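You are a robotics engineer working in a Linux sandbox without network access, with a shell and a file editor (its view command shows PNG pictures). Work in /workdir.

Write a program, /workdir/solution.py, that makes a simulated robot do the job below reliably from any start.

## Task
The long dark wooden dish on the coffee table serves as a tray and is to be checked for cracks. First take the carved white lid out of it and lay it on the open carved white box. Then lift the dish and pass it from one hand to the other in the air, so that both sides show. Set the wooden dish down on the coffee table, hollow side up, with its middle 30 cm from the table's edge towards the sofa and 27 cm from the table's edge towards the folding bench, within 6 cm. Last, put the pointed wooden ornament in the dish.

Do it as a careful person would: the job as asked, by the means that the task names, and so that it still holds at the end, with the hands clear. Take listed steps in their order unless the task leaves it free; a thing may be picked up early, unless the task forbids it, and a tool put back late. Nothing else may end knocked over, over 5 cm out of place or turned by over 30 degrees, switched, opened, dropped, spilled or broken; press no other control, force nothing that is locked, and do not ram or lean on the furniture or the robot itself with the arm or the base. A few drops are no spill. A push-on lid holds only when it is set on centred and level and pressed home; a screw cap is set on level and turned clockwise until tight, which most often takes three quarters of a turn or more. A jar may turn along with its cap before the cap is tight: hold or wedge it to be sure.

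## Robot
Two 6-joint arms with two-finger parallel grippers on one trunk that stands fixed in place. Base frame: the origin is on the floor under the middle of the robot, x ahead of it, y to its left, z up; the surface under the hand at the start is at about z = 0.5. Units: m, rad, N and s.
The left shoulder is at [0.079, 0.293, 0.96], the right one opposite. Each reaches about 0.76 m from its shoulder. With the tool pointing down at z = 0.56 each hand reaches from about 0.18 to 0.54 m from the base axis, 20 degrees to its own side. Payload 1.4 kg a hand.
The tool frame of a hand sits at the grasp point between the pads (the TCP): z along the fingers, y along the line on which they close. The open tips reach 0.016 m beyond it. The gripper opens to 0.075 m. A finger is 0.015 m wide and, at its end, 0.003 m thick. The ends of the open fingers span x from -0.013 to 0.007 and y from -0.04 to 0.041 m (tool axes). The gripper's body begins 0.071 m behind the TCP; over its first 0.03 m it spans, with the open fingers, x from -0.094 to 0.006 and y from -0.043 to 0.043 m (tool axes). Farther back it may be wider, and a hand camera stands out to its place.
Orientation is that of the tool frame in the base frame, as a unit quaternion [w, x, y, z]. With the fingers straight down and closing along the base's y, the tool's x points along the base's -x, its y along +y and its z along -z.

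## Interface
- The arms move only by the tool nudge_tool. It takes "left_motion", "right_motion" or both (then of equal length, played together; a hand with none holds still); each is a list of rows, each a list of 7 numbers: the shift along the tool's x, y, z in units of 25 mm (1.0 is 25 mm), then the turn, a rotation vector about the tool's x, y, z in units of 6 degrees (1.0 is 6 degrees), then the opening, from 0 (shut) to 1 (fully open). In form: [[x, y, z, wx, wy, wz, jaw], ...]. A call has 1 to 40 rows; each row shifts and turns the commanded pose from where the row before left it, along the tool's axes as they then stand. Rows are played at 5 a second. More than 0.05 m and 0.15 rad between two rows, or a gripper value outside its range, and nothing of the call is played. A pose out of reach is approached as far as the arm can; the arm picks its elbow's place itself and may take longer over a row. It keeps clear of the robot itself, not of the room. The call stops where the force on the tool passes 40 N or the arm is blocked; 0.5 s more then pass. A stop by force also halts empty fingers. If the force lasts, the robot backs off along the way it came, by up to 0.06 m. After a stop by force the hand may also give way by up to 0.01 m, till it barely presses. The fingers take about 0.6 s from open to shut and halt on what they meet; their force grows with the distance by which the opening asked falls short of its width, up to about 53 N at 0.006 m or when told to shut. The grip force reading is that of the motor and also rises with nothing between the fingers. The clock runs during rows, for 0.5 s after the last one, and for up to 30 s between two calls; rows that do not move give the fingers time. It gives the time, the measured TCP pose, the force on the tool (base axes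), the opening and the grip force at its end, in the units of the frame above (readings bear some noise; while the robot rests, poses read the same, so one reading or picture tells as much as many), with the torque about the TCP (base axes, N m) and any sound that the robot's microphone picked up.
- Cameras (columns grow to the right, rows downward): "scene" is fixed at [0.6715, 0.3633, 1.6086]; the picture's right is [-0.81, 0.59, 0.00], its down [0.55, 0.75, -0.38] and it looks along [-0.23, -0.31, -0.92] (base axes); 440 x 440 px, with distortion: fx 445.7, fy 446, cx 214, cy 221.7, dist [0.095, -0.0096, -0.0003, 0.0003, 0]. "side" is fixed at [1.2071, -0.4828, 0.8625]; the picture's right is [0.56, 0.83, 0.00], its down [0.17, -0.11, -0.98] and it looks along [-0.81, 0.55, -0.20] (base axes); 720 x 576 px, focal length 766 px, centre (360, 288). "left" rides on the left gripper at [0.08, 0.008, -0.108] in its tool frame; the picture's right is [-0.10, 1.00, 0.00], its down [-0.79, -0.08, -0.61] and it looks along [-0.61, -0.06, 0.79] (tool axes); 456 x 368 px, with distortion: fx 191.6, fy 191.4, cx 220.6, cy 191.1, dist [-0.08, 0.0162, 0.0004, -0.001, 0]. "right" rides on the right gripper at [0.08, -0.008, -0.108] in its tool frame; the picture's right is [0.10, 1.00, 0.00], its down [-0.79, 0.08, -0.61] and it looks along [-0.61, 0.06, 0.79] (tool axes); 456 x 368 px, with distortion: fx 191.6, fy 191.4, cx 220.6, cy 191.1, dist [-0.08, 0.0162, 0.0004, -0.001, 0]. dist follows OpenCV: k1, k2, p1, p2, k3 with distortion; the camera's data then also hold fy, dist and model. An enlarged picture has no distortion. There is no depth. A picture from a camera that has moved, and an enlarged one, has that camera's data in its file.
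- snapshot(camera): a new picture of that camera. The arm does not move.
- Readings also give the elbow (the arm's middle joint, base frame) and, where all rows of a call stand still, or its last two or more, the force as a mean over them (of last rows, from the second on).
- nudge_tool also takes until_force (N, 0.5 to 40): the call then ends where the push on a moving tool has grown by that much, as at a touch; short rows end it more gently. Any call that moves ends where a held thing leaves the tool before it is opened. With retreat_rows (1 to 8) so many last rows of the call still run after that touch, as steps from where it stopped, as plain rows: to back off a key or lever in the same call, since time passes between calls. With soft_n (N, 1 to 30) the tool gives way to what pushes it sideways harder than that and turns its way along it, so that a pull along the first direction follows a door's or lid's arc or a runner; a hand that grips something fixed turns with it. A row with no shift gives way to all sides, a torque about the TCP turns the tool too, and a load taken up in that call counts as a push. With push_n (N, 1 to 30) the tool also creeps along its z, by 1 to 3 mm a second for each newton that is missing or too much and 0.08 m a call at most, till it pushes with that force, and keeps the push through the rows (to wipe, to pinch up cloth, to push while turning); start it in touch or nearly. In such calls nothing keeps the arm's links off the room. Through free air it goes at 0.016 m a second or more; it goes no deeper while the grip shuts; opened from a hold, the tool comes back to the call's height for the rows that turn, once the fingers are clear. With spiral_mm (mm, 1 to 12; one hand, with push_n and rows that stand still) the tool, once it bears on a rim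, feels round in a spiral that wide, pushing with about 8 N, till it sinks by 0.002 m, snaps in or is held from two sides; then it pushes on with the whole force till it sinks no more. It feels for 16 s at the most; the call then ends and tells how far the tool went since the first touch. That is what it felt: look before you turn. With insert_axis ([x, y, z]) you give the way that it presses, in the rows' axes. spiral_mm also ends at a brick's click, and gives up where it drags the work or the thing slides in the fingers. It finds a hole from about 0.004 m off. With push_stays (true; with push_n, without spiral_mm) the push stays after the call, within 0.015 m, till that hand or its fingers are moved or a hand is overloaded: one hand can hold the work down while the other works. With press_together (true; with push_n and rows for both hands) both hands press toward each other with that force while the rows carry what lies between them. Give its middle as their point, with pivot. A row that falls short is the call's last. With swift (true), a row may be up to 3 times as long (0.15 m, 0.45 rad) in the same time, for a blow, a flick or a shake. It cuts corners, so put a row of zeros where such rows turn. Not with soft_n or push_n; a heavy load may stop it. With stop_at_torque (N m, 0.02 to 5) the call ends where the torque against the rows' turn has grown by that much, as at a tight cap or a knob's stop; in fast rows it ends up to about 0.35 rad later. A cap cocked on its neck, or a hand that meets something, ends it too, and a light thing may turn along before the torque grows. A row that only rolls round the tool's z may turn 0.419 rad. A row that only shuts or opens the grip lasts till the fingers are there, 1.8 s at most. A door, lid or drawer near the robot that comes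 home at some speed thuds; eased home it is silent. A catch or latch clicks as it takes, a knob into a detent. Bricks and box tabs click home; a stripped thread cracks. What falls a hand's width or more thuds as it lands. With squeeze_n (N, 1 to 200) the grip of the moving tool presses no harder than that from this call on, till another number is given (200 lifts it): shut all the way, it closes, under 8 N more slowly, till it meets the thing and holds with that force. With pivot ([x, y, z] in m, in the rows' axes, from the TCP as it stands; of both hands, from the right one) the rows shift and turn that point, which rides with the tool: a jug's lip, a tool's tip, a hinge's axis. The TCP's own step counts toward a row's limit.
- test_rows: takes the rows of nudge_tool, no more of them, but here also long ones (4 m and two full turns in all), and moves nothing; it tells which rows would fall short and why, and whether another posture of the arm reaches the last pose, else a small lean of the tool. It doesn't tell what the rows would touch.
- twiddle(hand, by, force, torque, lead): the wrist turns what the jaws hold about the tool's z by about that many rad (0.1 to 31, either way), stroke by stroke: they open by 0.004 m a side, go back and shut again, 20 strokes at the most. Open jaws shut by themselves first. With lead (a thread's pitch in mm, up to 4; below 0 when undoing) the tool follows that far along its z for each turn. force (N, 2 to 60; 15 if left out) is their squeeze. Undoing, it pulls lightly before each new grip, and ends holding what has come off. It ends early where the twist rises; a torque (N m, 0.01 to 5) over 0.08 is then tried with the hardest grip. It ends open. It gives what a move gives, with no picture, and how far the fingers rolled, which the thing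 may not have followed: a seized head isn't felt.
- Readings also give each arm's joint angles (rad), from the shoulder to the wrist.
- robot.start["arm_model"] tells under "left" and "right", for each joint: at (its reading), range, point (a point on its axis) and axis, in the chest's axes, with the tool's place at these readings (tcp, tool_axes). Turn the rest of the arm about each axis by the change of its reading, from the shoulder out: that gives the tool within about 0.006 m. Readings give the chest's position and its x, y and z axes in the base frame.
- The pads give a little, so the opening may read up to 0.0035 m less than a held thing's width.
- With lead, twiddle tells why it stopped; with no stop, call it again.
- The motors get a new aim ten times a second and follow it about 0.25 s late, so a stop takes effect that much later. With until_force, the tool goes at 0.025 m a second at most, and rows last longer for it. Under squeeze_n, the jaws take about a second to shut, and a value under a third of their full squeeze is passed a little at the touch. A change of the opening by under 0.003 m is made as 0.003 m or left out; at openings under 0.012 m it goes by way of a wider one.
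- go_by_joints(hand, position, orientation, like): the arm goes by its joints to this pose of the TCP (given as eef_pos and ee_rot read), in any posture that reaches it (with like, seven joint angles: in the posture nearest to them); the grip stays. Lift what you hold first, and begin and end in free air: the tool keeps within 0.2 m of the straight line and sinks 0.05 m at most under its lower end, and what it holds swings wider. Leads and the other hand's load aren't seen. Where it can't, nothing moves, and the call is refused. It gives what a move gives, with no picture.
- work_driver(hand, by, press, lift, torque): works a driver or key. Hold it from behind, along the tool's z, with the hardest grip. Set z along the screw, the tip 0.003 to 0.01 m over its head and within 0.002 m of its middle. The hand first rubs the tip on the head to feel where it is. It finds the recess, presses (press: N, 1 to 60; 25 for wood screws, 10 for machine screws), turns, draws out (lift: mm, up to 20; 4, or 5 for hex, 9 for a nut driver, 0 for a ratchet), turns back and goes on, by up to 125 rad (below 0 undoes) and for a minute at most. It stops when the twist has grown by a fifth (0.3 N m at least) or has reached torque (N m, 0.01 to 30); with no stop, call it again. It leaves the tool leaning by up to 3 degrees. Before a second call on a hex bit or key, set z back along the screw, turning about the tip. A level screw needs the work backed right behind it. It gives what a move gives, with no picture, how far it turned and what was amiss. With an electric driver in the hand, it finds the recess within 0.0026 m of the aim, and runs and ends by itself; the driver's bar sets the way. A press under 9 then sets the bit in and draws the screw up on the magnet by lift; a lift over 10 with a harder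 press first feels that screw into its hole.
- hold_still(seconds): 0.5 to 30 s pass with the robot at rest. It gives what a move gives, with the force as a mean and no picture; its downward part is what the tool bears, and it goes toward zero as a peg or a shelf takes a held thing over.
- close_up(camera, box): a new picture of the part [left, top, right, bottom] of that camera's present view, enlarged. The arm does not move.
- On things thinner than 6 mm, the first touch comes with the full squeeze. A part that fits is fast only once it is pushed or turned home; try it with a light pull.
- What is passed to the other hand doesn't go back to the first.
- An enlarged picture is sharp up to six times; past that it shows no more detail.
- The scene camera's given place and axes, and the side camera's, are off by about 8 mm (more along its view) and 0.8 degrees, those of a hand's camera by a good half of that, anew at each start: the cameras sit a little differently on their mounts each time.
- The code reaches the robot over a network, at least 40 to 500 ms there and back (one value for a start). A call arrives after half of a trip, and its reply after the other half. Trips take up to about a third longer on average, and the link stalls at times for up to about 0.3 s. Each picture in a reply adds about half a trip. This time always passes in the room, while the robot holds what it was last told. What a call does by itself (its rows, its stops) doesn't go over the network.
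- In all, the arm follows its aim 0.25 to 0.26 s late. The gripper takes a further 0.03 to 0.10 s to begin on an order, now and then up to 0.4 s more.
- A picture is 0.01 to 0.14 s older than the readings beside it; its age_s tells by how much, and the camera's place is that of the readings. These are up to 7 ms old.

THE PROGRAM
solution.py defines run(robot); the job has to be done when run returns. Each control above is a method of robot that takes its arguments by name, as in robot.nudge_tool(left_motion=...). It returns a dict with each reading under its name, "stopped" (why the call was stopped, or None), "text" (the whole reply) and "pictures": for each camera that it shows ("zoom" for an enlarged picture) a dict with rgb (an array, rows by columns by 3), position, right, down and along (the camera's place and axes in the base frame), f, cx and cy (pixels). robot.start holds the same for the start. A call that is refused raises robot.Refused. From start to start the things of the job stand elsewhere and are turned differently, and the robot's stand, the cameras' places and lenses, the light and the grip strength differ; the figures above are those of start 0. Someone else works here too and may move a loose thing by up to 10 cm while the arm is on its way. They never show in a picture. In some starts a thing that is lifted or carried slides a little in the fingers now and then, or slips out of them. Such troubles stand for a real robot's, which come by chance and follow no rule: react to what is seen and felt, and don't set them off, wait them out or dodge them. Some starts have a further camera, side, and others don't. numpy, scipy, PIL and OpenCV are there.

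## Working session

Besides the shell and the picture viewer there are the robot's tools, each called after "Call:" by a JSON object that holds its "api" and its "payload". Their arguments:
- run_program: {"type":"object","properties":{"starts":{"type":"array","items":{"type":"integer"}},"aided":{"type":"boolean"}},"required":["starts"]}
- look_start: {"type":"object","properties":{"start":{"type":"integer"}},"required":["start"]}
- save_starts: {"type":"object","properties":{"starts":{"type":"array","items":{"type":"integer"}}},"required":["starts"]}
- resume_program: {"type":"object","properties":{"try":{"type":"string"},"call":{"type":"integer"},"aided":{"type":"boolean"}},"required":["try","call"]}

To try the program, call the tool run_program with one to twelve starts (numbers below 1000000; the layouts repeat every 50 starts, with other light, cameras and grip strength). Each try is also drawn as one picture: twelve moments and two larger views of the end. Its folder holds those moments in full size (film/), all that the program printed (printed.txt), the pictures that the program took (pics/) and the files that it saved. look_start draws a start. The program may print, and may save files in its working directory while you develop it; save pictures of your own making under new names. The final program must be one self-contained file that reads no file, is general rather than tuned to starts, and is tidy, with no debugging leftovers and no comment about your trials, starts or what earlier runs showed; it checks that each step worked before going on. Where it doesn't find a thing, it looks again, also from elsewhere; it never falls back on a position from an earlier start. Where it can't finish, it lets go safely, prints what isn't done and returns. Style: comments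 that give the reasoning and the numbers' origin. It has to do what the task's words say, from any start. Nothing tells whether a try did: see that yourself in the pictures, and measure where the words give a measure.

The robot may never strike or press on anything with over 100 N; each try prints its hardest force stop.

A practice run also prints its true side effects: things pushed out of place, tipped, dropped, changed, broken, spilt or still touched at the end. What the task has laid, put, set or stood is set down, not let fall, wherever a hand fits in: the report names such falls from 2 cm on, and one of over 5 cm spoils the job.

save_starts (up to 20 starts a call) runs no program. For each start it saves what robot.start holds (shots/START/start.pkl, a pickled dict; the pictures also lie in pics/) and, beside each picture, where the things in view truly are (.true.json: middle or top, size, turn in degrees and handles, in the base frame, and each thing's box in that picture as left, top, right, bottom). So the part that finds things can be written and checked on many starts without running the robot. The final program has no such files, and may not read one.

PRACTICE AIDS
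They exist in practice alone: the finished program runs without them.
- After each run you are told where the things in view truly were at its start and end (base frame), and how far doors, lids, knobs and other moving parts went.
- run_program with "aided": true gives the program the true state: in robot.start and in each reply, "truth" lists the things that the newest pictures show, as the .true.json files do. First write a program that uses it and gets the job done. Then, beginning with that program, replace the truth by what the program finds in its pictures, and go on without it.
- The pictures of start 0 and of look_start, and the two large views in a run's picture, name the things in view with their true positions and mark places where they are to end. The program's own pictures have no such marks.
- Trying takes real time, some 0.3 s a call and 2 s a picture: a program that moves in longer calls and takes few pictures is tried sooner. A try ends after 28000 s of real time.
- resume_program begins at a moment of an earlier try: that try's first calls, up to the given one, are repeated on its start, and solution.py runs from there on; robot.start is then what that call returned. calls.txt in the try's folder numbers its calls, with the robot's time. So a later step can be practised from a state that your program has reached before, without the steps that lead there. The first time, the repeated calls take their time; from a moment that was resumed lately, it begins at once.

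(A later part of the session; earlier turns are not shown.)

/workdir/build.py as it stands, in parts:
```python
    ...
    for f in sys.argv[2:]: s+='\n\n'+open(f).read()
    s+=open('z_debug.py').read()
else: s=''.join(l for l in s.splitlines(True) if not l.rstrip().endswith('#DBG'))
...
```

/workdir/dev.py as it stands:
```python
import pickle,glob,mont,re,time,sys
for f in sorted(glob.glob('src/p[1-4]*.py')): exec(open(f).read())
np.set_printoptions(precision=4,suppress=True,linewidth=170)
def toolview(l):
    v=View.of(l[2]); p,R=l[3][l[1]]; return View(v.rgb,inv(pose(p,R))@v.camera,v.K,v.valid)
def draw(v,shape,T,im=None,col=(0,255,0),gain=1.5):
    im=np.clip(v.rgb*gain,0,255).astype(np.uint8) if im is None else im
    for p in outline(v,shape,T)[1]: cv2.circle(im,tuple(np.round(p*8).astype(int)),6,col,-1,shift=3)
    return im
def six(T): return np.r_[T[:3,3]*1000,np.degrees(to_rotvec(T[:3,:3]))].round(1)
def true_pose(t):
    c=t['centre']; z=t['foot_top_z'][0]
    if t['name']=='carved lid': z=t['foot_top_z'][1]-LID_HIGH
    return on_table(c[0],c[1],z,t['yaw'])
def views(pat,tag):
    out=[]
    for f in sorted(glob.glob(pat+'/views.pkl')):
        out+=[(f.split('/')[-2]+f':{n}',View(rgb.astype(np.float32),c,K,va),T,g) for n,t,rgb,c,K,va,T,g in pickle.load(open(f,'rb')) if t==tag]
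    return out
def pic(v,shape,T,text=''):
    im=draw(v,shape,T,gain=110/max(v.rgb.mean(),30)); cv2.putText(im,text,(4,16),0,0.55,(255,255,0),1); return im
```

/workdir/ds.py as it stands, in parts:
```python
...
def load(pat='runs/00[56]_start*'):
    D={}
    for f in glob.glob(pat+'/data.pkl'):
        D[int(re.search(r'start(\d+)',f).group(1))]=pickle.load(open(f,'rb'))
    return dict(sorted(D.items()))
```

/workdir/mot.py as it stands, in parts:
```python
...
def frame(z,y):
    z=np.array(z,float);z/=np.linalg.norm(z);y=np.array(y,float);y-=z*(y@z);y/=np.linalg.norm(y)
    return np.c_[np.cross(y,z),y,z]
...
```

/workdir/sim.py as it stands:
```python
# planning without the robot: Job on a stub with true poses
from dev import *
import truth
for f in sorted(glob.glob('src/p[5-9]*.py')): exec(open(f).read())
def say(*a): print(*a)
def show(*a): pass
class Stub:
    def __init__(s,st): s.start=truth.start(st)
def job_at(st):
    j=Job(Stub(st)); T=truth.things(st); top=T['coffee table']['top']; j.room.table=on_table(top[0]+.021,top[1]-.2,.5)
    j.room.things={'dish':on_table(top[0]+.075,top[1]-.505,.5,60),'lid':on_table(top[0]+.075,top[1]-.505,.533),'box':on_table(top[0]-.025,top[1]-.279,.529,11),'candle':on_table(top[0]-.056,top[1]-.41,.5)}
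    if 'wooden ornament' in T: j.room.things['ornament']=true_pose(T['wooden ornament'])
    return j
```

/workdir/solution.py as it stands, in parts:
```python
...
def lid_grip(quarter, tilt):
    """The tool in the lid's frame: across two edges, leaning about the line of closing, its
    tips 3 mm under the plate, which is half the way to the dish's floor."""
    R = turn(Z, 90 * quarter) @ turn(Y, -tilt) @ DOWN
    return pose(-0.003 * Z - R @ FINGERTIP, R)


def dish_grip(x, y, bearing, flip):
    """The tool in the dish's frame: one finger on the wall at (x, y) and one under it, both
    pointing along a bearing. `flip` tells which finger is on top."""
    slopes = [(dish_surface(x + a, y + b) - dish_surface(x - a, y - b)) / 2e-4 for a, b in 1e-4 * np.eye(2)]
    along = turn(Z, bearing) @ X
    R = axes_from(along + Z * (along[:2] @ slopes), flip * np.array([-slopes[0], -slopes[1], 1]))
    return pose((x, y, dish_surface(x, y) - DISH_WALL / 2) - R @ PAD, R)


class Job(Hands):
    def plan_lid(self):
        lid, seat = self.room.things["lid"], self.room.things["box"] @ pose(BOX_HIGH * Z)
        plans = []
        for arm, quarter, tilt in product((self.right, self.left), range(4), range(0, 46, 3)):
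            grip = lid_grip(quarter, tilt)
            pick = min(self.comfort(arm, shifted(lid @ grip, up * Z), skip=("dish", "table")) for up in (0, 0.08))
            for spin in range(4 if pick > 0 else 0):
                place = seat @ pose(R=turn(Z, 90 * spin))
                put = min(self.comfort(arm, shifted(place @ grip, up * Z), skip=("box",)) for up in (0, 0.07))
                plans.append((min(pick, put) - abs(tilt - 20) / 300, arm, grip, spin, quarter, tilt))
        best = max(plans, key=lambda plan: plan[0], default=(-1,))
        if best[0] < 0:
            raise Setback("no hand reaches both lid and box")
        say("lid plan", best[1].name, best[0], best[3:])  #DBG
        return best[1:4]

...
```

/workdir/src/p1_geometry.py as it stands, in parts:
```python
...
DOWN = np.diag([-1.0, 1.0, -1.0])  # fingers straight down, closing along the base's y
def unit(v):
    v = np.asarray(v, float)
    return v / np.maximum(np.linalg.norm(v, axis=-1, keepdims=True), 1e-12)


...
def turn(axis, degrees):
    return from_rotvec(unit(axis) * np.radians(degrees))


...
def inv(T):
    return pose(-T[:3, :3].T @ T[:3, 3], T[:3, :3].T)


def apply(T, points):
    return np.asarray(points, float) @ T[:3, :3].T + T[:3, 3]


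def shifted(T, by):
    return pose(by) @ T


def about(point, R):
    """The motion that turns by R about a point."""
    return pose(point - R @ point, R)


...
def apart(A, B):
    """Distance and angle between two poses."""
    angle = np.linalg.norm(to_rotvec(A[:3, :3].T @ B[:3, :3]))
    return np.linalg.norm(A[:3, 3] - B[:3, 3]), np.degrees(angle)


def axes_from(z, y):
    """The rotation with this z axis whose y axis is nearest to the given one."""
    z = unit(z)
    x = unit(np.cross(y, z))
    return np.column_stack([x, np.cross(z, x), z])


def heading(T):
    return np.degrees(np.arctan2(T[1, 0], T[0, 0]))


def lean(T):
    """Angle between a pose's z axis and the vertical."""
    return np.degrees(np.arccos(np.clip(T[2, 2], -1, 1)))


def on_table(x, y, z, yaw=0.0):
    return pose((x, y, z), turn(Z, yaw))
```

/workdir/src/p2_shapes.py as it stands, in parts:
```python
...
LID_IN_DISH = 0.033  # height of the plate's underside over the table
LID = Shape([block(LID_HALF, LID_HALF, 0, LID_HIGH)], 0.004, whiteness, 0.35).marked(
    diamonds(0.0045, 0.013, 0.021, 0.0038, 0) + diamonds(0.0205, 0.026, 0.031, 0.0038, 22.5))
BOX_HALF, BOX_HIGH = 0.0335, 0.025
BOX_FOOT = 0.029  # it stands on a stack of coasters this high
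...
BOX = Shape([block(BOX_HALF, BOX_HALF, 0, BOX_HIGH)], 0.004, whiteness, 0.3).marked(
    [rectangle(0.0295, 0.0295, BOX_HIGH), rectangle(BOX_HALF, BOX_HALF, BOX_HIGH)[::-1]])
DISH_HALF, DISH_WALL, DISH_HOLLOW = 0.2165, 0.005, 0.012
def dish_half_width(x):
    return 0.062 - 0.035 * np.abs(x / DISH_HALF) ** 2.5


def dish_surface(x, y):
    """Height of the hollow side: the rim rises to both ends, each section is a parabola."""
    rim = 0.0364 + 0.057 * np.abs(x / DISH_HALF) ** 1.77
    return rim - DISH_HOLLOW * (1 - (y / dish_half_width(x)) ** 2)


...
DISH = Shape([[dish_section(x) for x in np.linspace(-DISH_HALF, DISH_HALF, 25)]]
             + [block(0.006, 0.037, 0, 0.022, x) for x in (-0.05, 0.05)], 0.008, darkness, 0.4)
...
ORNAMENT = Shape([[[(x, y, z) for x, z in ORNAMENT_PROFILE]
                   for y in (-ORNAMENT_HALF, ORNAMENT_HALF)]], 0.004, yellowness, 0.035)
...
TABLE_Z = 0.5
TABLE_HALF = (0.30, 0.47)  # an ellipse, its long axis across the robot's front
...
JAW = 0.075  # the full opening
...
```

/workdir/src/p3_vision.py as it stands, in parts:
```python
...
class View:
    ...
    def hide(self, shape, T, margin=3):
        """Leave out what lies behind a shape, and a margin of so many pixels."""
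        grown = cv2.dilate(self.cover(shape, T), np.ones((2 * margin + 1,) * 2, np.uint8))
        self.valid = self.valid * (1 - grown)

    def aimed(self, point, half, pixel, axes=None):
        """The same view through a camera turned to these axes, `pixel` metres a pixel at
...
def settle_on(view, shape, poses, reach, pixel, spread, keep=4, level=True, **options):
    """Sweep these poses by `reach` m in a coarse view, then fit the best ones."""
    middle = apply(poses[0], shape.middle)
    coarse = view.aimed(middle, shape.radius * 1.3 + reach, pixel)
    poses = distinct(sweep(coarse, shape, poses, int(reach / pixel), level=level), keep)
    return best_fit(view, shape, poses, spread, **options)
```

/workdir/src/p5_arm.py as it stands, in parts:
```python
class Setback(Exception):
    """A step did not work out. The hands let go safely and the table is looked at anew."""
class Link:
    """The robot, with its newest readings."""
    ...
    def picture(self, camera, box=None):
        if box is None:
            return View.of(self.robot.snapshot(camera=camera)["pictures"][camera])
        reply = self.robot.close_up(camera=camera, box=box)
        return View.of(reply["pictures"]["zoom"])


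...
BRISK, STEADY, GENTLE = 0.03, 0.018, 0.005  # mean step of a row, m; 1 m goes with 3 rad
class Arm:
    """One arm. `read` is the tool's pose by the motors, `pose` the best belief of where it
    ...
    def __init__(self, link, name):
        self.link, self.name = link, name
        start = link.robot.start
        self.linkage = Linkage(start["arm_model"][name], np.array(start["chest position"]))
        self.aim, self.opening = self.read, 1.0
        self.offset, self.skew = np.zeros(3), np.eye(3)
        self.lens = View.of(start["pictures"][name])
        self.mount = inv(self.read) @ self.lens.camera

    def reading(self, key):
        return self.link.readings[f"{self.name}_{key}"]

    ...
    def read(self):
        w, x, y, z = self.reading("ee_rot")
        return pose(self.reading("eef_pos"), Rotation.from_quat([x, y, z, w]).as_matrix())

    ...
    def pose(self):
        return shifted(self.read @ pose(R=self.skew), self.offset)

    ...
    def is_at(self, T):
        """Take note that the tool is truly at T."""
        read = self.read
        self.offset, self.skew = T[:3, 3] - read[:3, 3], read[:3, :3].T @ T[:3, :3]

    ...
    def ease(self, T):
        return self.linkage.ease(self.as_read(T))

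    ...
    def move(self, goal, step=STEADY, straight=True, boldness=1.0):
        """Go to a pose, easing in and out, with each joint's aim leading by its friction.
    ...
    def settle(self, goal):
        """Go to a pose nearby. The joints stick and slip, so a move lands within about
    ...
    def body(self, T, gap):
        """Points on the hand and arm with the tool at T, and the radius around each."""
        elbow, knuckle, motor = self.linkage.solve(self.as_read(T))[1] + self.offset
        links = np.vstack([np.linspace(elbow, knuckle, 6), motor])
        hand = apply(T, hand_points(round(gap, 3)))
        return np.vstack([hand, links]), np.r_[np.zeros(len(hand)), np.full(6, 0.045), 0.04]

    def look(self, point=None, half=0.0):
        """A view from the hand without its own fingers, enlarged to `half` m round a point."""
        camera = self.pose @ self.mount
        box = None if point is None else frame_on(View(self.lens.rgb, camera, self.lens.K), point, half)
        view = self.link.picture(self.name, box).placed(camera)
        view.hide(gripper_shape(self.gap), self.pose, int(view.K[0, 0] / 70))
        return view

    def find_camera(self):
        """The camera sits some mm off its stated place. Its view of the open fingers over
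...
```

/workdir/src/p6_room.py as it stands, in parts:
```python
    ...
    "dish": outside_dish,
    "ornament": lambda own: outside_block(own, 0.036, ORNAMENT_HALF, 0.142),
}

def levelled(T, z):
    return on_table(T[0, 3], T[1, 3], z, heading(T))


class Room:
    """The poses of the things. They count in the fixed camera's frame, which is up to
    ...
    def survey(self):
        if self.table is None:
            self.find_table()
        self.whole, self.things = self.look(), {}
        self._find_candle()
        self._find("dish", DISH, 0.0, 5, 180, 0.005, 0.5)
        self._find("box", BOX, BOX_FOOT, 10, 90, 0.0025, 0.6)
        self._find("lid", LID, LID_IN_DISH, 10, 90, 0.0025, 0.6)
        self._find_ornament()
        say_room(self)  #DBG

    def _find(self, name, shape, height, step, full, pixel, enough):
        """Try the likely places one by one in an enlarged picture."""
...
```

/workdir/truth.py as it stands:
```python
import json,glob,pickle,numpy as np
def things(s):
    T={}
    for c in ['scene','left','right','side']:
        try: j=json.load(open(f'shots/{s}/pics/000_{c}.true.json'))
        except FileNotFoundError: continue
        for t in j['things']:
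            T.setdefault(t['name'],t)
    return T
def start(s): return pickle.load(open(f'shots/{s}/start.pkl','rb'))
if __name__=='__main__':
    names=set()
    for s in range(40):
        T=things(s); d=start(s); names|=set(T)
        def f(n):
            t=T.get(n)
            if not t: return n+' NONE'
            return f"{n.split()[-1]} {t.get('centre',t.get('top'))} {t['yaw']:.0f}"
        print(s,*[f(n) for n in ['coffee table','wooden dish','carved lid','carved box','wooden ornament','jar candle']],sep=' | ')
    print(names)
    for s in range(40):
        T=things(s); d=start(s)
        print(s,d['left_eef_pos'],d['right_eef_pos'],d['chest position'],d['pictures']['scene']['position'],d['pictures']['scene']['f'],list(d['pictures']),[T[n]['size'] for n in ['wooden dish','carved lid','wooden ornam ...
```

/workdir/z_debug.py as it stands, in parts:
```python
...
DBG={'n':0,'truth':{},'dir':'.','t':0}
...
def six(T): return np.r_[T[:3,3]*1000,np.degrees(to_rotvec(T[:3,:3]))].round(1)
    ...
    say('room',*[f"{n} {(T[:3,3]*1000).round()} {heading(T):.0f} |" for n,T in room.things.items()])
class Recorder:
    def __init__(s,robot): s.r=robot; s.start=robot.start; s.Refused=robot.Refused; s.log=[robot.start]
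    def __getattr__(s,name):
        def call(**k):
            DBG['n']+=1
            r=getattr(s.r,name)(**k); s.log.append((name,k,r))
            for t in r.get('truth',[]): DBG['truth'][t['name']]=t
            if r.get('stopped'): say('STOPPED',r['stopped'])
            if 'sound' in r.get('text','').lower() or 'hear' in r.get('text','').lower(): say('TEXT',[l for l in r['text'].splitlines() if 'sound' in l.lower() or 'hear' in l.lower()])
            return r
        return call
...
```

View /workdir/v/a.png

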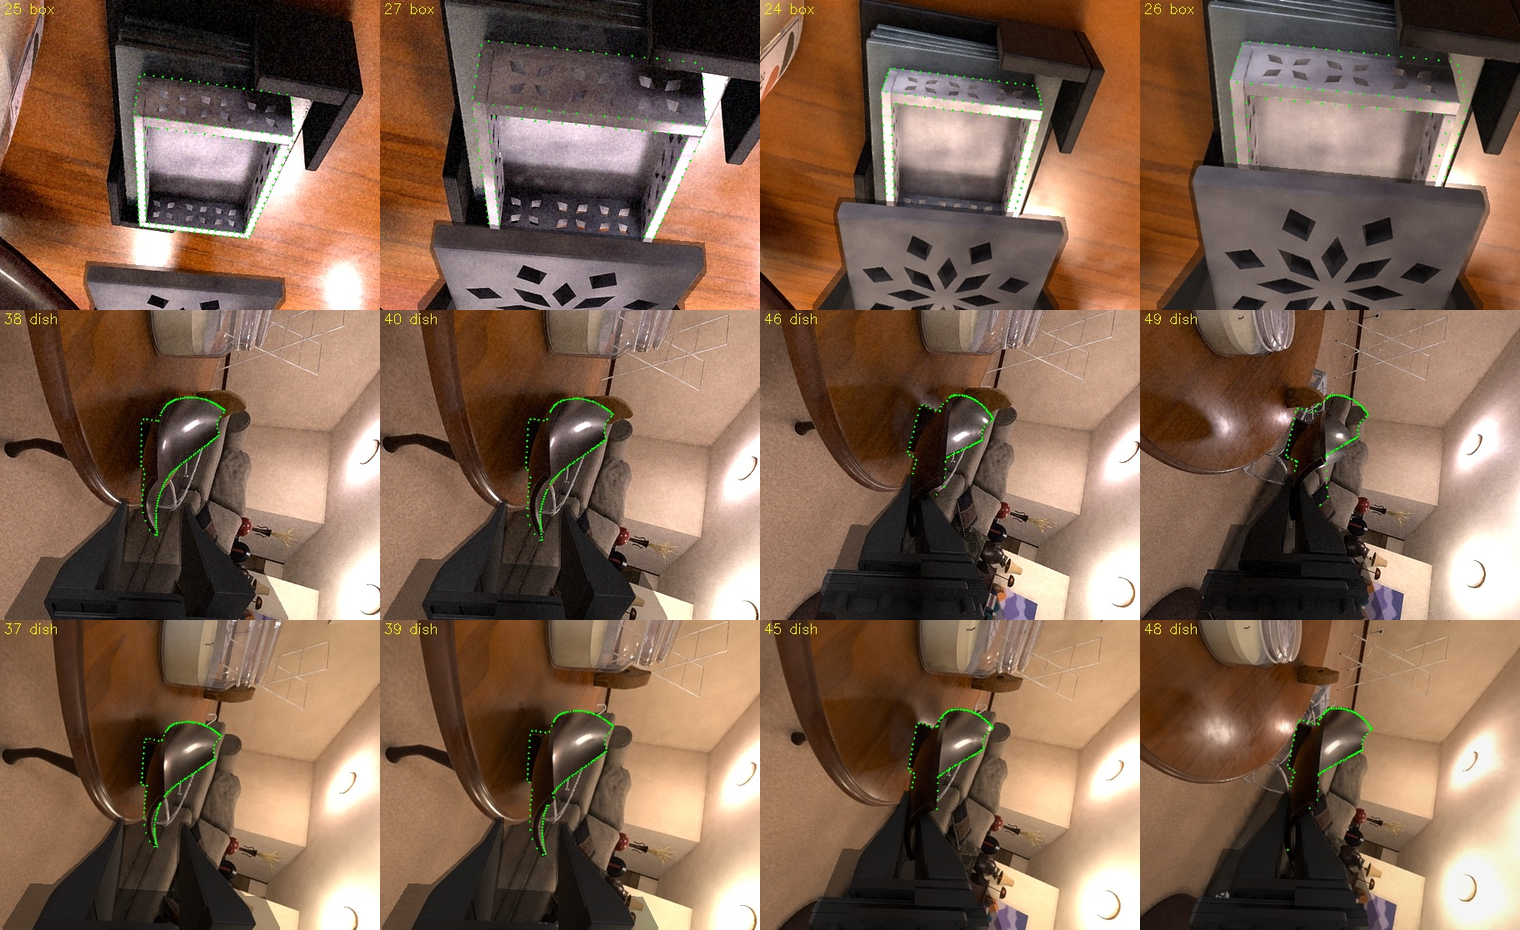

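View /workdir/v/b.png

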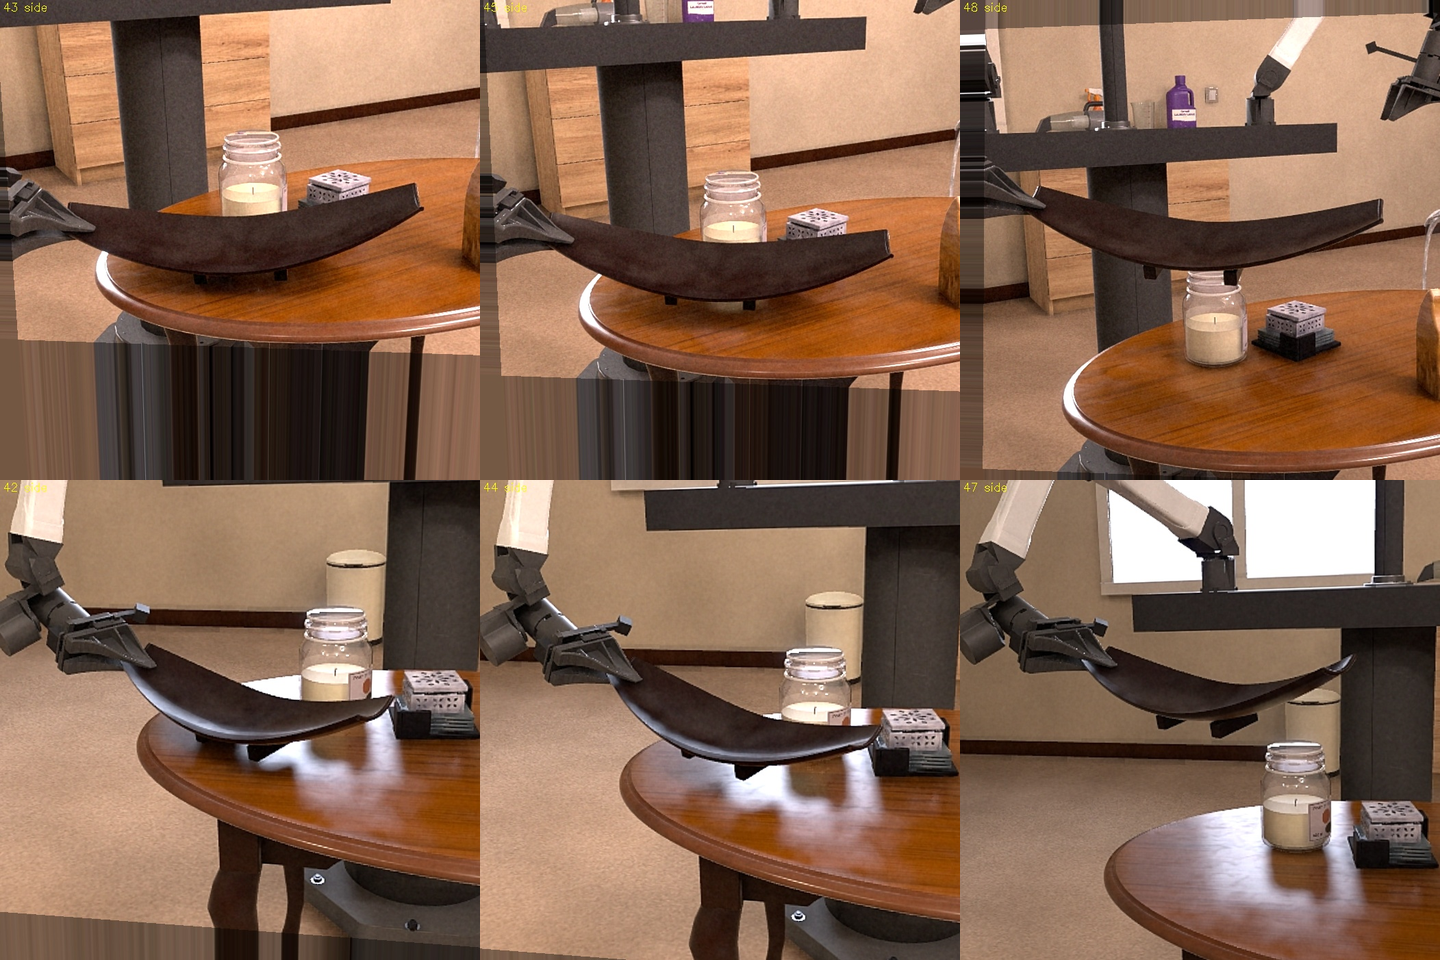

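```bash
cd /workdir
cat > src/p7_hands.py <<'EOF'


# --------------------------------------------------------------------------------------
# Moving about and looking with the hands.
# --------------------------------------------------------------------------------------

FINGERTIP = np.array([0.0024, 0, 0.016])  # the middle of the fingers' ends, in the tool's frame
PAD = np.array([-0.005, 0, -0.002])  # the middle of the pads' last 35 mm


def backed(T, by):
    """A tool pose drawn back along its fingers."""
    return T @ pose((0, 0, -by))


def raised(T, by):
    return shifted(T, by * Z)


def best_of(plans, complaint):
    """Of plans that begin with their score, the rest of the best one."""
    score, *plan = max(plans, key=lambda plan: plan[0], default=(-1,))
    if score < 0:
        raise Setback(complaint)
    say("plan score", round(score, 2))  #DBG
    return plan


class Hands:
    """Both arms, and moves that keep them clear of the things on the table."""

    def __init__(self, robot):
        self.link = Link(robot)
        self.room = Room(self.link)
        self.left, self.right = Arm(self.link, "left"), Arm(self.link, "right")

    def other(self, arm):
        return self.right if arm is self.left else self.left

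    def comfort(self, arm, poses, gap=JAW, skip=(), load=None):
        """How well the worst of some poses suits: 1 is ample, 0.4 rad from the limits and 20 mm
        from things, and below 0 won't do. In the last 10 mm of its stretch an arm is erratic."""
        least = min(1.0, *((arm.ease(T) - 0.1) / 0.3 for T in poses))
        for T in poses:
            if least > 0:
                least = min(least, self.clearance(arm, T, gap, skip, load) / 0.02)
        return least

    def clearance(self, arm, T, gap, skip=(), load=None):
        """`load` is the shape that is carried and its pose in the tool's frame."""
        least = self.room.clearance(*arm.body(T, gap), skip)
        if load is not None:
            least = min(least, self.room.clearance(apply(T @ load[1], load[0].corners), 0.0, skip))
        return least

    @staticmethod
    def separation(one, another):
        """The gap between two bodies, each given as points and their radii."""
        distances, nearest = cKDTree(one[0]).query(another[0])
        return np.min(distances - one[1][nearest] - another[1])

    def travel(self, arm, goal, skip=()):
        """Go up, across and down, no higher than it takes to pass 40 mm from everything.
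        A load is carried slowly and, if the joints allow, without tilting on the way."""
        other, routes = self.other(arm), []
        beside = other.body(other.pose, other.gap)
        heights = sorted(product((0, 0.04, 0.08, 0.13, 0.19, 0.26), repeat=2), key=sum)
        for straight, (up, down) in product((True, False) if arm.load else (False,), heights):
            a, b = raised(arm.pose, up), raised(goal, down)
            way = arm.way(a, b, np.linspace(0, 1, 17), straight)
            if min(arm.ease(T) for T in way[0 if up else 1:]) > 0.06:
                room = min(self.clearance(arm, T, arm.gap, skip, arm.load) for T in way)
                room = min(room, *(self.separation(beside, arm.body(T, arm.gap)) for T in way[::2]))
                routes.append((room - 0.01, straight, up, down, a, b))
                if room > 0.04:
                    break
        straight, up, down, a, b = best_of(routes, f"the {arm.name} arm has no free way")
        say(arm.name, "travel", straight, up, down)  #DBG
        if up:
            arm.move(a)
        arm.move(b, STEADY if arm.load else BRISK, straight)
        if down:
            arm.move(goal)

    def park(self, arm):
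        """Beside the table, where the arm hides nothing from the fixed camera."""
        side = 1 if arm is self.left else -1
        goal = pose((0.2, 0.55 * side, 0.88), turn(Z, 60 * side) @ turn(Y, 20) @ DOWN)
        if apart(arm.read, goal)[0] > 0.03:
            self.travel(arm, shifted(goal @ pose(R=arm.skew), arm.offset))

    def sight(self, arm, shape, guess, reach, slack):
        """Find a shape with a hand's camera, within `reach` m and `slack` degrees of a guess."""
        middle = apply(guess, shape.middle)
        view = arm.look(middle, shape.radius + reach)
        if arm.load:
            view.hide(arm.load[0], arm.pose @ arm.load[1], 4)
        towards = unit(middle - view.eye)
        poses = [shifted(about(middle, turn(Z, angle)) @ guess, towards * depth)
                 for angle in (-slack, 0, slack) for depth in np.linspace(-0.6, 0.6, 5) * reach]
        found = settle_on(view, shape, poses, reach, max(0.0009, shape.radius / 100),
                          (reach / 4,) * 3 + (slack * 0.7,) * 3, keep=10, level=False)
        say(arm.name, "sees", NAMES[id(shape)], six(found.T @ inv(guess))[3:], ((found.T - guess)[:3, 3] * 1000).round(1), f"{found.share:.2f}", found.count)  #DBG
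        show(view, shape, found.T, NAMES[id(shape)], guess)  #DBG
        return found

    def register(self, arm, name, reach, slack):
        """Correct the arm's belief so that a thing which it sees is where it is known to be."""
        shape, known = SHAPES[name], self.room.things[name]
        found = self.sight(arm, shape, known, reach, slack)
        if found.share < ENOUGH[name]:
            raise Setback(f"the {name} is not seen where it was")
        arm.is_at(known @ inv(found.T) @ arm.pose)
        say("   offset", (arm.offset * 1000).round(1), "skew", six(pose(R=arm.skew))[3:])  #DBG

    def take(self, arm, name, grip, gaps):
        """Shut the fingers, and see by their gap that they hold the thing."""
        arm.grip(0)
        say("gap", arm.gap, arm.reading("grip_force"))  #DBG
        if not gaps[0] < arm.gap < gaps[1]:
            raise Setback(f"the {arm.name} hand missed the {name}")
        arm.load = SHAPES[name], inv(grip)
        del self.room.things[name]

    def check_load(self, arm):
        """See how the load lies now. It may have slid, or swivelled between the pads."""
        shape, held = arm.load
        if arm.gap < 0.002:
            raise Setback(f"the {arm.name} hand has lost what it held")
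        view = arm.look(apply(arm.pose @ held, shape.middle), shape.radius + 0.01)
        poses = [arm.pose @ about(PAD, turn(Y, a) @ turn(X, b)) @ held
                 for a in (0, -5, 5, -10, 10, -16, 16) for b in (0, -5, 5)]
        found = settle_on(view, shape, poses, 0.01, max(0.0009, shape.radius / 100), (0.004,) * 3 + (3,) * 3,
                          keep=10, level=False, pivot=apply(arm.pose, PAD))
        say(arm.name, "holds", six(pose(-PAD) @ inv(arm.pose) @ found.T @ inv(held) @ pose(PAD)), f"{found.share:.2f}", found.count, arm.gap)  #DBG
        show(view, shape, found.T, "held" + NAMES[id(shape)], arm.pose @ held)  #DBG
        if found.share > 0.3:
            arm.load = shape, inv(arm.pose) @ found.T

    def lower(self, arm, most, short):
        """Sink in 5 mm steps till the hand has fallen `short` m behind its aim: the load
        then rests. The arm is so soft that 10 mm mean only some 4 N; its force reading,
        with 5 N of friction in it, could not tell that."""
        start, behind = arm.pose, 0.0
        while behind < short and start[2, 3] - arm.pose[2, 3] < most:
            before = arm.pose[2, 3]
            arm.move(raised(start, before - start[2, 3] - 0.005), GENTLE, boldness=0.8)
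            behind = max(0.0, behind + 0.004 - (before - arm.pose[2, 3]))
            say("   lower", round(arm.pose[2, 3], 4), round(behind, 4), arm.reading("wrist_force"))  #DBG
        return behind >= short

    def release(self, arm, name, gap):
        self.room.things[name] = arm.pose @ arm.load[1]
        arm.load = None
        arm.grip(gap)
EOF
cat > src/p8_job.py <<'EOF'


# --------------------------------------------------------------------------------------
# The job.
# --------------------------------------------------------------------------------------

def lid_grip(quarter, tilt):
    """The tool in the lid's frame: across two edges, leaning about the line of closing, its
    tips 3 mm under the plate, which is half the way to the dish's floor."""
    R = turn(Z, 90 * quarter) @ turn(Y, -tilt) @ DOWN
    return pose(-0.003 * Z - R @ FINGERTIP, R)


def dish_grip(x, y, bearing, flip):
    """The tool in the dish's frame: one finger on the wall at (x, y) and one under it, both
    pointing along a bearing. `flip` tells which finger is on top."""
    slopes = [(dish_surface(x + a, y + b) - dish_surface(x - a, y - b)) / 2e-4 for a, b in 1e-4 * np.eye(2)]
    along = turn(Z, bearing) @ X
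    R = axes_from(along + Z * (along[:2] @ slopes), flip * np.array([-slopes[0], -slopes[1], 1]))
    return pose((x, y, dish_surface(x, y) - DISH_WALL / 2) - R @ PAD, R)


def ornament_grips():
    """Tool poses in the ornament's frame, the gap that each shuts to, and its merit. The flat
    faces are pinched above the ball; the narrow sides where they run parallel."""
    for half_turn, tilt in product((0, 180), range(0, 71, 7)):
        R = turn(Z, half_turn) @ turn(Y, -tilt) @ DOWN
        yield pose((0.007, 0, 0.108) - R @ PAD, R), 0.03, 1.0
        if tilt > 45:  # any steeper, and the point would meet the hand's body
            R = turn(Z, 90) @ R
            yield pose((0.005, 0, 0.075) - R @ (PAD + 0.004 * Z), R), 0.061, 0.6


HALF_TURN = pose(R=turn(Z, 180))  # the dish is the same both ways round
DISH_GAPS = (0.002, 0.016)  # its wall is 5 mm thick, and curved between flat pads
DISH_OPEN, DISH_LOOSE = 0.05, 0.022  # the gap to come up to it, and to leave it on the table


class Job(Hands):

    # ---- the lid

    def plan_lid(self):
        lid, seat = self.room.things["lid"], self.room.things["box"] @ pose(BOX_HIGH * Z)
        plans = []
        for arm, quarter, tilt in product((self.right, self.left), range(4), range(0, 46, 3)):
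            grip = lid_grip(quarter, tilt)
            pick = self.comfort(arm, [lid @ grip, raised(lid @ grip, 0.08)], skip=("dish", "table"))
            for spin in range(4 if pick > 0 else 0):
                place = seat @ pose(R=turn(Z, 90 * spin))
                put = self.comfort(arm, [place @ grip, raised(place @ grip, 0.08)], skip=("box",))
                plans.append((min(pick, put) * (1 - abs(tilt - 24) / 100), arm, grip, place))
        return best_of(plans, "no hand reaches both lid and box")

    def lay_lid(self):
        arm, grip, seat = self.plan_lid()
        grasp = self.room.things["lid"] @ grip
        arm.grip(JAW)
        self.travel(arm, raised(grasp, 0.08))
        self.register(arm, "lid", 0.05, 6)
        arm.move(raised(grasp, 0.025))
        self.register(arm, "lid", 0.015, 3)
        arm.settle(raised(grasp, 0.014))
        arm.move(grasp, GENTLE, boldness=0.9)
        self.take(arm, "lid", grip, (0.063, 0.0705))
        arm.move(raised(grasp, 0.04), GENTLE)
        self.check_load(arm)
        self.travel(arm, raised(seat @ inv(arm.load[1]), 0.075))  # from here the whole rim shows
        self.register(arm, "box", 0.025, 3)
        arm.move(raised(seat @ inv(arm.load[1]), 0.025))
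        self.check_load(arm)
        arm.settle(raised(seat @ inv(arm.load[1]), 0.009))
        arm.move(raised(seat @ inv(arm.load[1]), -0.003), GENTLE, boldness=0.9)
        say("at seat", six(inv(seat) @ arm.pose @ arm.load[1]))  #DBG
        self.release(arm, "lid", JAW)
        arm.move(raised(arm.pose, 0.04), GENTLE)

    # ---- the dish

    def dish_goal(self):
        """30 cm from the table's edge on the sofa's side (ahead), 27 cm from the bench's (left)."""
        return apply(self.room.table, (TABLE_HALF[0] - 0.30, TABLE_HALF[1] - 0.27, 0))

    def dish_landings(self, arm):
        """Ways to set the dish down by its side rim, best first. Near the middle the grip
        bears little torque. The rim is only 36 mm high, so the dish may come down on the far
        edge of its feet, to keep the hand off the table."""
        things, landings = self.room.things, []
        dish = things.pop("dish")
        for yaw, shift in product(range(0, 360, 10), (0, 0.015)):
            goal = on_table(*(self.dish_goal() + shift * Y), yaw)
            fits = min(1.0, self.room.clearance(apply(goal, DISH.corners), skip=("table",)) / 0.035)
            ways = []
            for x, oblique, flip, roll in product((-0.075, -0.025, 0, 0.025, 0.075), (-30, -15, 0, 15, 30),
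                                                  (1, -1), (3, 8)) if fits > 0.3 else ():
                grip = dish_grip(x, dish_half_width(x) - 0.014, oblique - 90, flip)
                place = goal @ about(-0.037 * Y, turn(X, roll))
                tool = place @ grip
                score = self.comfort(arm, [tool, backed(tool, 0.05), raised(tool, 0.1)], DISH_LOOSE, ("table",))
                if score > 0:
                    low = self.room.clearance(*arm.body(tool, DISH_LOOSE))
                    merit = 1 - 3 * abs(x) - roll / 50 - abs(oblique) / 300 - 8 * shift
                    ways.append((min(score, fits, 0.5 + low / 0.012) * merit, grip, place, (yaw, shift, x, oblique, flip, roll, round(low, 3))))
            if ways and "ornament" in things:  # the ornament must still be within reach afterwards
                things["dish"] = goal
                later = max((plan[0] for plan in self.ornament_picks(arm)), default=0)
                ways = [(way[0] * np.clip(later / 0.3, 0.1, 1), *way[1:]) for way in ways]
                del things["dish"]
            landings += ways
        things["dish"] = dish
        return sorted((way for way in landings if way[0] > 0), key=lambda way: -way[0])

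    def plan_dish(self, giver, taker):
        """The giver's grip, the dish's pose for the passing, the taker's grip, and the landing."""
        dish, picks = self.room.things["dish"], []
        for end, bearing, flip in product((np.eye(4), HALF_TURN), (0, -15, 15, -30, 30), (1, -1)):
            grip = end @ dish_grip(-0.192, 0, bearing, flip)
            tool = dish @ grip
            score = self.comfort(giver, [tool, backed(tool, 0.06), raised(tool, 0.12)], DISH_OPEN, ("dish",))
            picks.append((score * (1 - abs(bearing) / 60), grip))
        first, = best_of(picks, "no end of the dish is within reach")
        meetings, side = [], 1 if taker is self.left else -1
        for x, y, z, yaw in product((0.46, 0.52, 0.58), (-0.06, 0, 0.06, 0.12), (0.69, 0.73), range(10, 100, 10)):
            meeting = on_table(x, side * y, z, side * yaw) @ (HALF_TURN if first[0, 3] > 0 else np.eye(4))
            tool = meeting @ first
            score = self.comfort(giver, [tool, backed(tool, 0.07)], DISH_OPEN, ("dish",), (DISH, inv(first)))
            if score > 0.3:
                meetings.append((score * (1 - apart(meeting, dish)[0] / 2), meeting))
        plans = []
        for merit, grip, place, info in self.dish_landings(taker)[:40]:
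            if plans and merit < max(plan[0] for plan in plans):
                break
            for (score, meeting), flipped in product(meetings, (np.eye(4), HALF_TURN)):
                tool = meeting @ flipped @ grip
                score = min(score, self.comfort(taker, [tool, backed(tool, 0.09)], DISH_OPEN, ("dish",)))
                if score > 0.2:
                    gap = self.separation(giver.body(meeting @ first, DISH_OPEN), taker.body(tool, DISH_OPEN))
                    plans.append((merit * min(score / 0.8, gap / 0.05, 1.05), meeting, flipped @ grip, place @ flipped, info, six(meeting)))
        best = best_of(plans, "no way to pass the dish and set it down")
        say("dish plan", six(first), best[3:])  #DBG
        return first, *best[:3]

    def approach_dish(self, arm, grip):
        """Look from above first, against the table; then along the wall, for its height."""
        grasp = self.room.things["dish"] @ grip
        arm.grip(DISH_OPEN)
        rise = max(up for up in (0, 0.04, 0.08) if up == 0 or arm.ease(raised(backed(grasp, 0.08), up)) > 0.1)
        self.travel(arm, raised(backed(grasp, 0.08), rise))
        self.register(arm, "dish", 0.045, 5)
        arm.move(backed(grasp, 0.055))
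        self.register(arm, "dish", 0.012, 2)
        arm.move(backed(grasp, 0.045), GENTLE)
        arm.move(grasp, GENTLE)
        self.take(arm, "dish", grip, DISH_GAPS)

    def carry_to(self, arm, T):
        """Bring the load to a pose; the second go makes up for what it slid and sagged."""
        self.travel(arm, T @ inv(arm.load[1]))
        self.check_load(arm)
        if arm.ease(T @ inv(arm.load[1])) > 0.08:
            arm.move(T @ inv(arm.load[1]))

    def show_underside(self, arm, place):
        """Turn the dish about its length till it hangs from the hand with its underside
        leaning upward. Hanging, it cannot swivel out of the grip."""
        grip, plans = inv(arm.load[1]), []
        sense = np.sign(grip[1, 3])
        for back, high, yaw, angle in product((0, 0.05, 0.1), (0.2, 0.24, 0.28), range(-40, 61, 20), (110, 95, 75)):
            level = on_table(place[0, 3] - back, place[1, 3] - 0.05, TABLE_Z + high, heading(place) + yaw)
            tools = [level @ about(grip[:3, 3], turn(X, sense * a)) @ grip for a in np.linspace(0, angle, 5)]
            score = self.comfort(arm, tools, arm.gap, load=arm.load)
            plans.append((min(score, 0.8) * angle / 110 * (1 - back - high - abs(yaw) / 500), tools[0], tools[-1], (back, high, yaw, angle)))
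        level, turned, info = best_of(plans, "no room to turn the dish")
        say("show", info)  #DBG
        self.travel(arm, level)
        arm.move(turned, BRISK)
        side_view(self, turned[:3, 3], 0.35)  #DBG
        arm.move(level, BRISK)

    def pass_dish(self):
        giver, taker = self.right, self.left
        first, meeting, second, place = self.plan_dish(giver, taker)
        self.approach_dish(giver, first)
        # The far end droops by some 8 degrees as the grip takes the weight.
        tool = giver.pose
        giver.move(raised(about(tool[:3, 3], turn(np.cross(tool[:3, 2], Z), 5)) @ tool, 0.07), GENTLE * 2)
        self.check_load(giver)
        self.carry_to(giver, meeting)
        self.room.things["dish"] = giver.pose @ giver.load[1]
        taker.offset = giver.offset.copy()
        self.approach_dish(taker, second)
        side_view(self, meeting[:3, 3], 0.35)  #DBG
        self.release(giver, "dish", DISH_OPEN)
        giver.move(backed(giver.pose, 0.08))
        self.park(giver)
        del self.room.things["dish"]
        self.check_load(taker)
        self.show_underside(taker, place)
        self.check_load(taker)
        self.carry_to(taker, raised(place, 0.045))
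        if not self.lower(taker, 0.09, 0.008):
            raise Setback("the dish does not come to rest")
        side_view(self, place[:3, 3], 0.3)  #DBG
        self.release(taker, "dish", DISH_LOOSE)
        taker.move(backed(taker.pose, 0.06), GENTLE)

    # ---- the ornament

    def ornament_picks(self, arm):
        ornament = self.room.things["ornament"]
        for grip, gap, merit in ornament_grips():
            tool = ornament @ grip
            score = self.comfort(arm, [tool, backed(tool, 0.07), raised(tool, 0.08)], skip=("ornament",))
            if score > 0:
                yield score * merit, grip, gap

    def plan_ornament(self):
        """It will stand in the middle of the dish, if possible lengthwise."""
        plans = []
        for arm in (self.left, self.right):
            for (merit, grip, gap), yaw in product(list(self.ornament_picks(arm)), range(0, 360, 15)):
                place = self.room.things["dish"] @ on_table(0, 0, dish_surface(0.03, 0.015), yaw)
                tool = place @ grip
                score = self.comfort(arm, [tool, backed(tool, 0.06), raised(tool, 0.08)], skip=("ornament",))
                plans.append((merit * score * (1 - 0.2 * abs(np.sin(np.radians(yaw)))), arm, grip, gap, place))
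        return best_of(plans, "no hand reaches both ornament and dish")

    def put_ornament(self):
        arm, grip, gap, place = self.plan_ornament()
        say("ornament plan", six(grip), gap)  #DBG
        grasp = self.room.things["ornament"] @ grip
        arm.grip(JAW)
        self.travel(arm, backed(grasp, 0.11))
        self.register(arm, "ornament", 0.04, 6)
        arm.move(backed(grasp, 0.06))
        self.register(arm, "ornament", 0.012, 3)
        arm.settle(backed(grasp, 0.05))
        arm.move(grasp, GENTLE)
        self.take(arm, "ornament", grip, (gap - 0.005, gap + 0.005))
        arm.move(raised(grasp, 0.04), GENTLE * 2)
        self.check_load(arm)
        self.travel(arm, raised(place, 0.07) @ inv(arm.load[1]))
        self.register(arm, "dish", 0.025, 3)
        self.check_load(arm)
        arm.move(raised(place, 0.025) @ inv(arm.load[1]))
        arm.settle(raised(place, 0.015) @ inv(arm.load[1]))
        if not self.lower(arm, 0.04, 0.005):
            raise Setback("the ornament does not come to rest")
        side_view(self, place[:3, 3], 0.3)  #DBG
        self.release(arm, "ornament", JAW)
        arm.move(backed(arm.pose, 0.07), GENTLE)


def run(robot):
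    job = Job(robot)
    for arm in (job.left, job.right):
        job.park(arm)
        arm.find_camera()
    for step in (job.lay_lid, job.pass_dish, job.put_ornament):
        job.room.survey()
        step()
        job.park(job.left)
        job.park(job.right)
EOF
python - <<'EOF'
s=open('src/p6_room.py').read()
s=s.replace('''def levelled(''','''SHAPES = {"lid": LID, "box": BOX, "dish": DISH, "ornament": ORNAMENT}
# The share of its outline that must meet edges in a hand's picture. Much of the dish's
# and the ornament's lies against shadow or wood; a match on clutter gets about half of this.
ENOUGH = {"lid": 0.6, "box": 0.5, "dish": 0.3, "ornament": 0.3}
NAMES = {id(shape): name for name, shape in SHAPES.items()}  #DBG


def levelled(''')
s=s.replace('''        self.whole, self.things = self.look(), {}
''','''        self.whole, self.things = self.look(), {k: T for k, T in self.things.items() if k == "box"}
''').replace('''        self._find("box", BOX, BOX_FOOT, 10, 90, 0.0025, 0.6)
        self._find("lid", LID, LID_IN_DISH, 10, 90, 0.0025, 0.6)
''','''        if "box" not in self.things:
            self._find("box", BOX, BOX_FOOT, 10, 90, 0.0025, 0.6)
            self._find("lid", LID, LID_IN_DISH, 10, 90, 0.0025, 0.6)
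''')
open('src/p6_room.py','w').write(s)
s=open('src/p5_arm.py').read()
s=s.replace("        self.offset, self.skew = np.zeros(3), np.eye(3)\n","        self.offset, self.skew = np.zeros(3), np.eye(3)\n        self.load = None  # the shape in the fingers and its pose in the tool's frame\n")
open('src/p5_arm.py','w').write(s)
s=open('z_debug.py').read()
s=s.replace("class Recorder","""SIDE=True
def side_view(job,p,half):
    if SIDE:
        v=job.link.picture('side'if 'side' in job.link.robot.start['pictures'] else 'scene'); show(v.aimed(p,half,half/300),DISH,pose((0,0,-9)),'side')
class Recorder""")
open('z_debug.py','w').write(s)
EOF
cat > t10.py <<'EOF'
from sim import *
def say(*a): pass
for st in map(int,sys.argv[1:]):
    j=job_at(st); t0=time.time(); out=[]
    def say(*a): out.append(' '.join(map(str,a)))
    try:
        first,meeting,second,place=j.plan_dish(j.right,j.left)
        d=j.room.things.pop('dish'); j.left.load=(DISH,inv(second)); j.travel=lambda *a:None; j.left.move=lambda *a:None
        def side_view(*a): pass
        j.show_underside(j.left,place)
        j.room.things['dish']=levelled(place,.5); a,g,gap,p=j.plan_ornament(); out.append(f'{a.name} gap {gap} tilt {180-lean(g):.0f}')
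    except Setback as e: out.append('FAIL '+str(e))
    print(st,(j.room.things['ornament'][:2,3]-j.dish_goal()[:2]).round(2),re.sub(r' +',' ','|'.join(out).replace('plan score','').replace('np.float64','').replace('array','')),f'{time.time()-t0:.0f}s')
EOF
nproc; python t10.py 0 1 2 3 4 5
```

```text
2
plan score 0.89
plan score 0.65
dish plan [-190.2    5.    67.2   85.9   85.9   56.8] [(150, 0, 0, 0, 1, 8, np.float64(0.02)), array([460., -60., 690.,   0.,   0.,  80.])]
plan score 0.46
show (0.05, 0.24, -20, 95)Traceback (most recent call last):
  File "/workdir/t10.py", line 10, in <module>
    j.show_underside(j.left,place)
    ~~~~~~~~~~~~~~~~^^^^^^^^^^^^^^
  File "<string>", line 177, in show_underside
NameError: name 'side_view' is not defined
```

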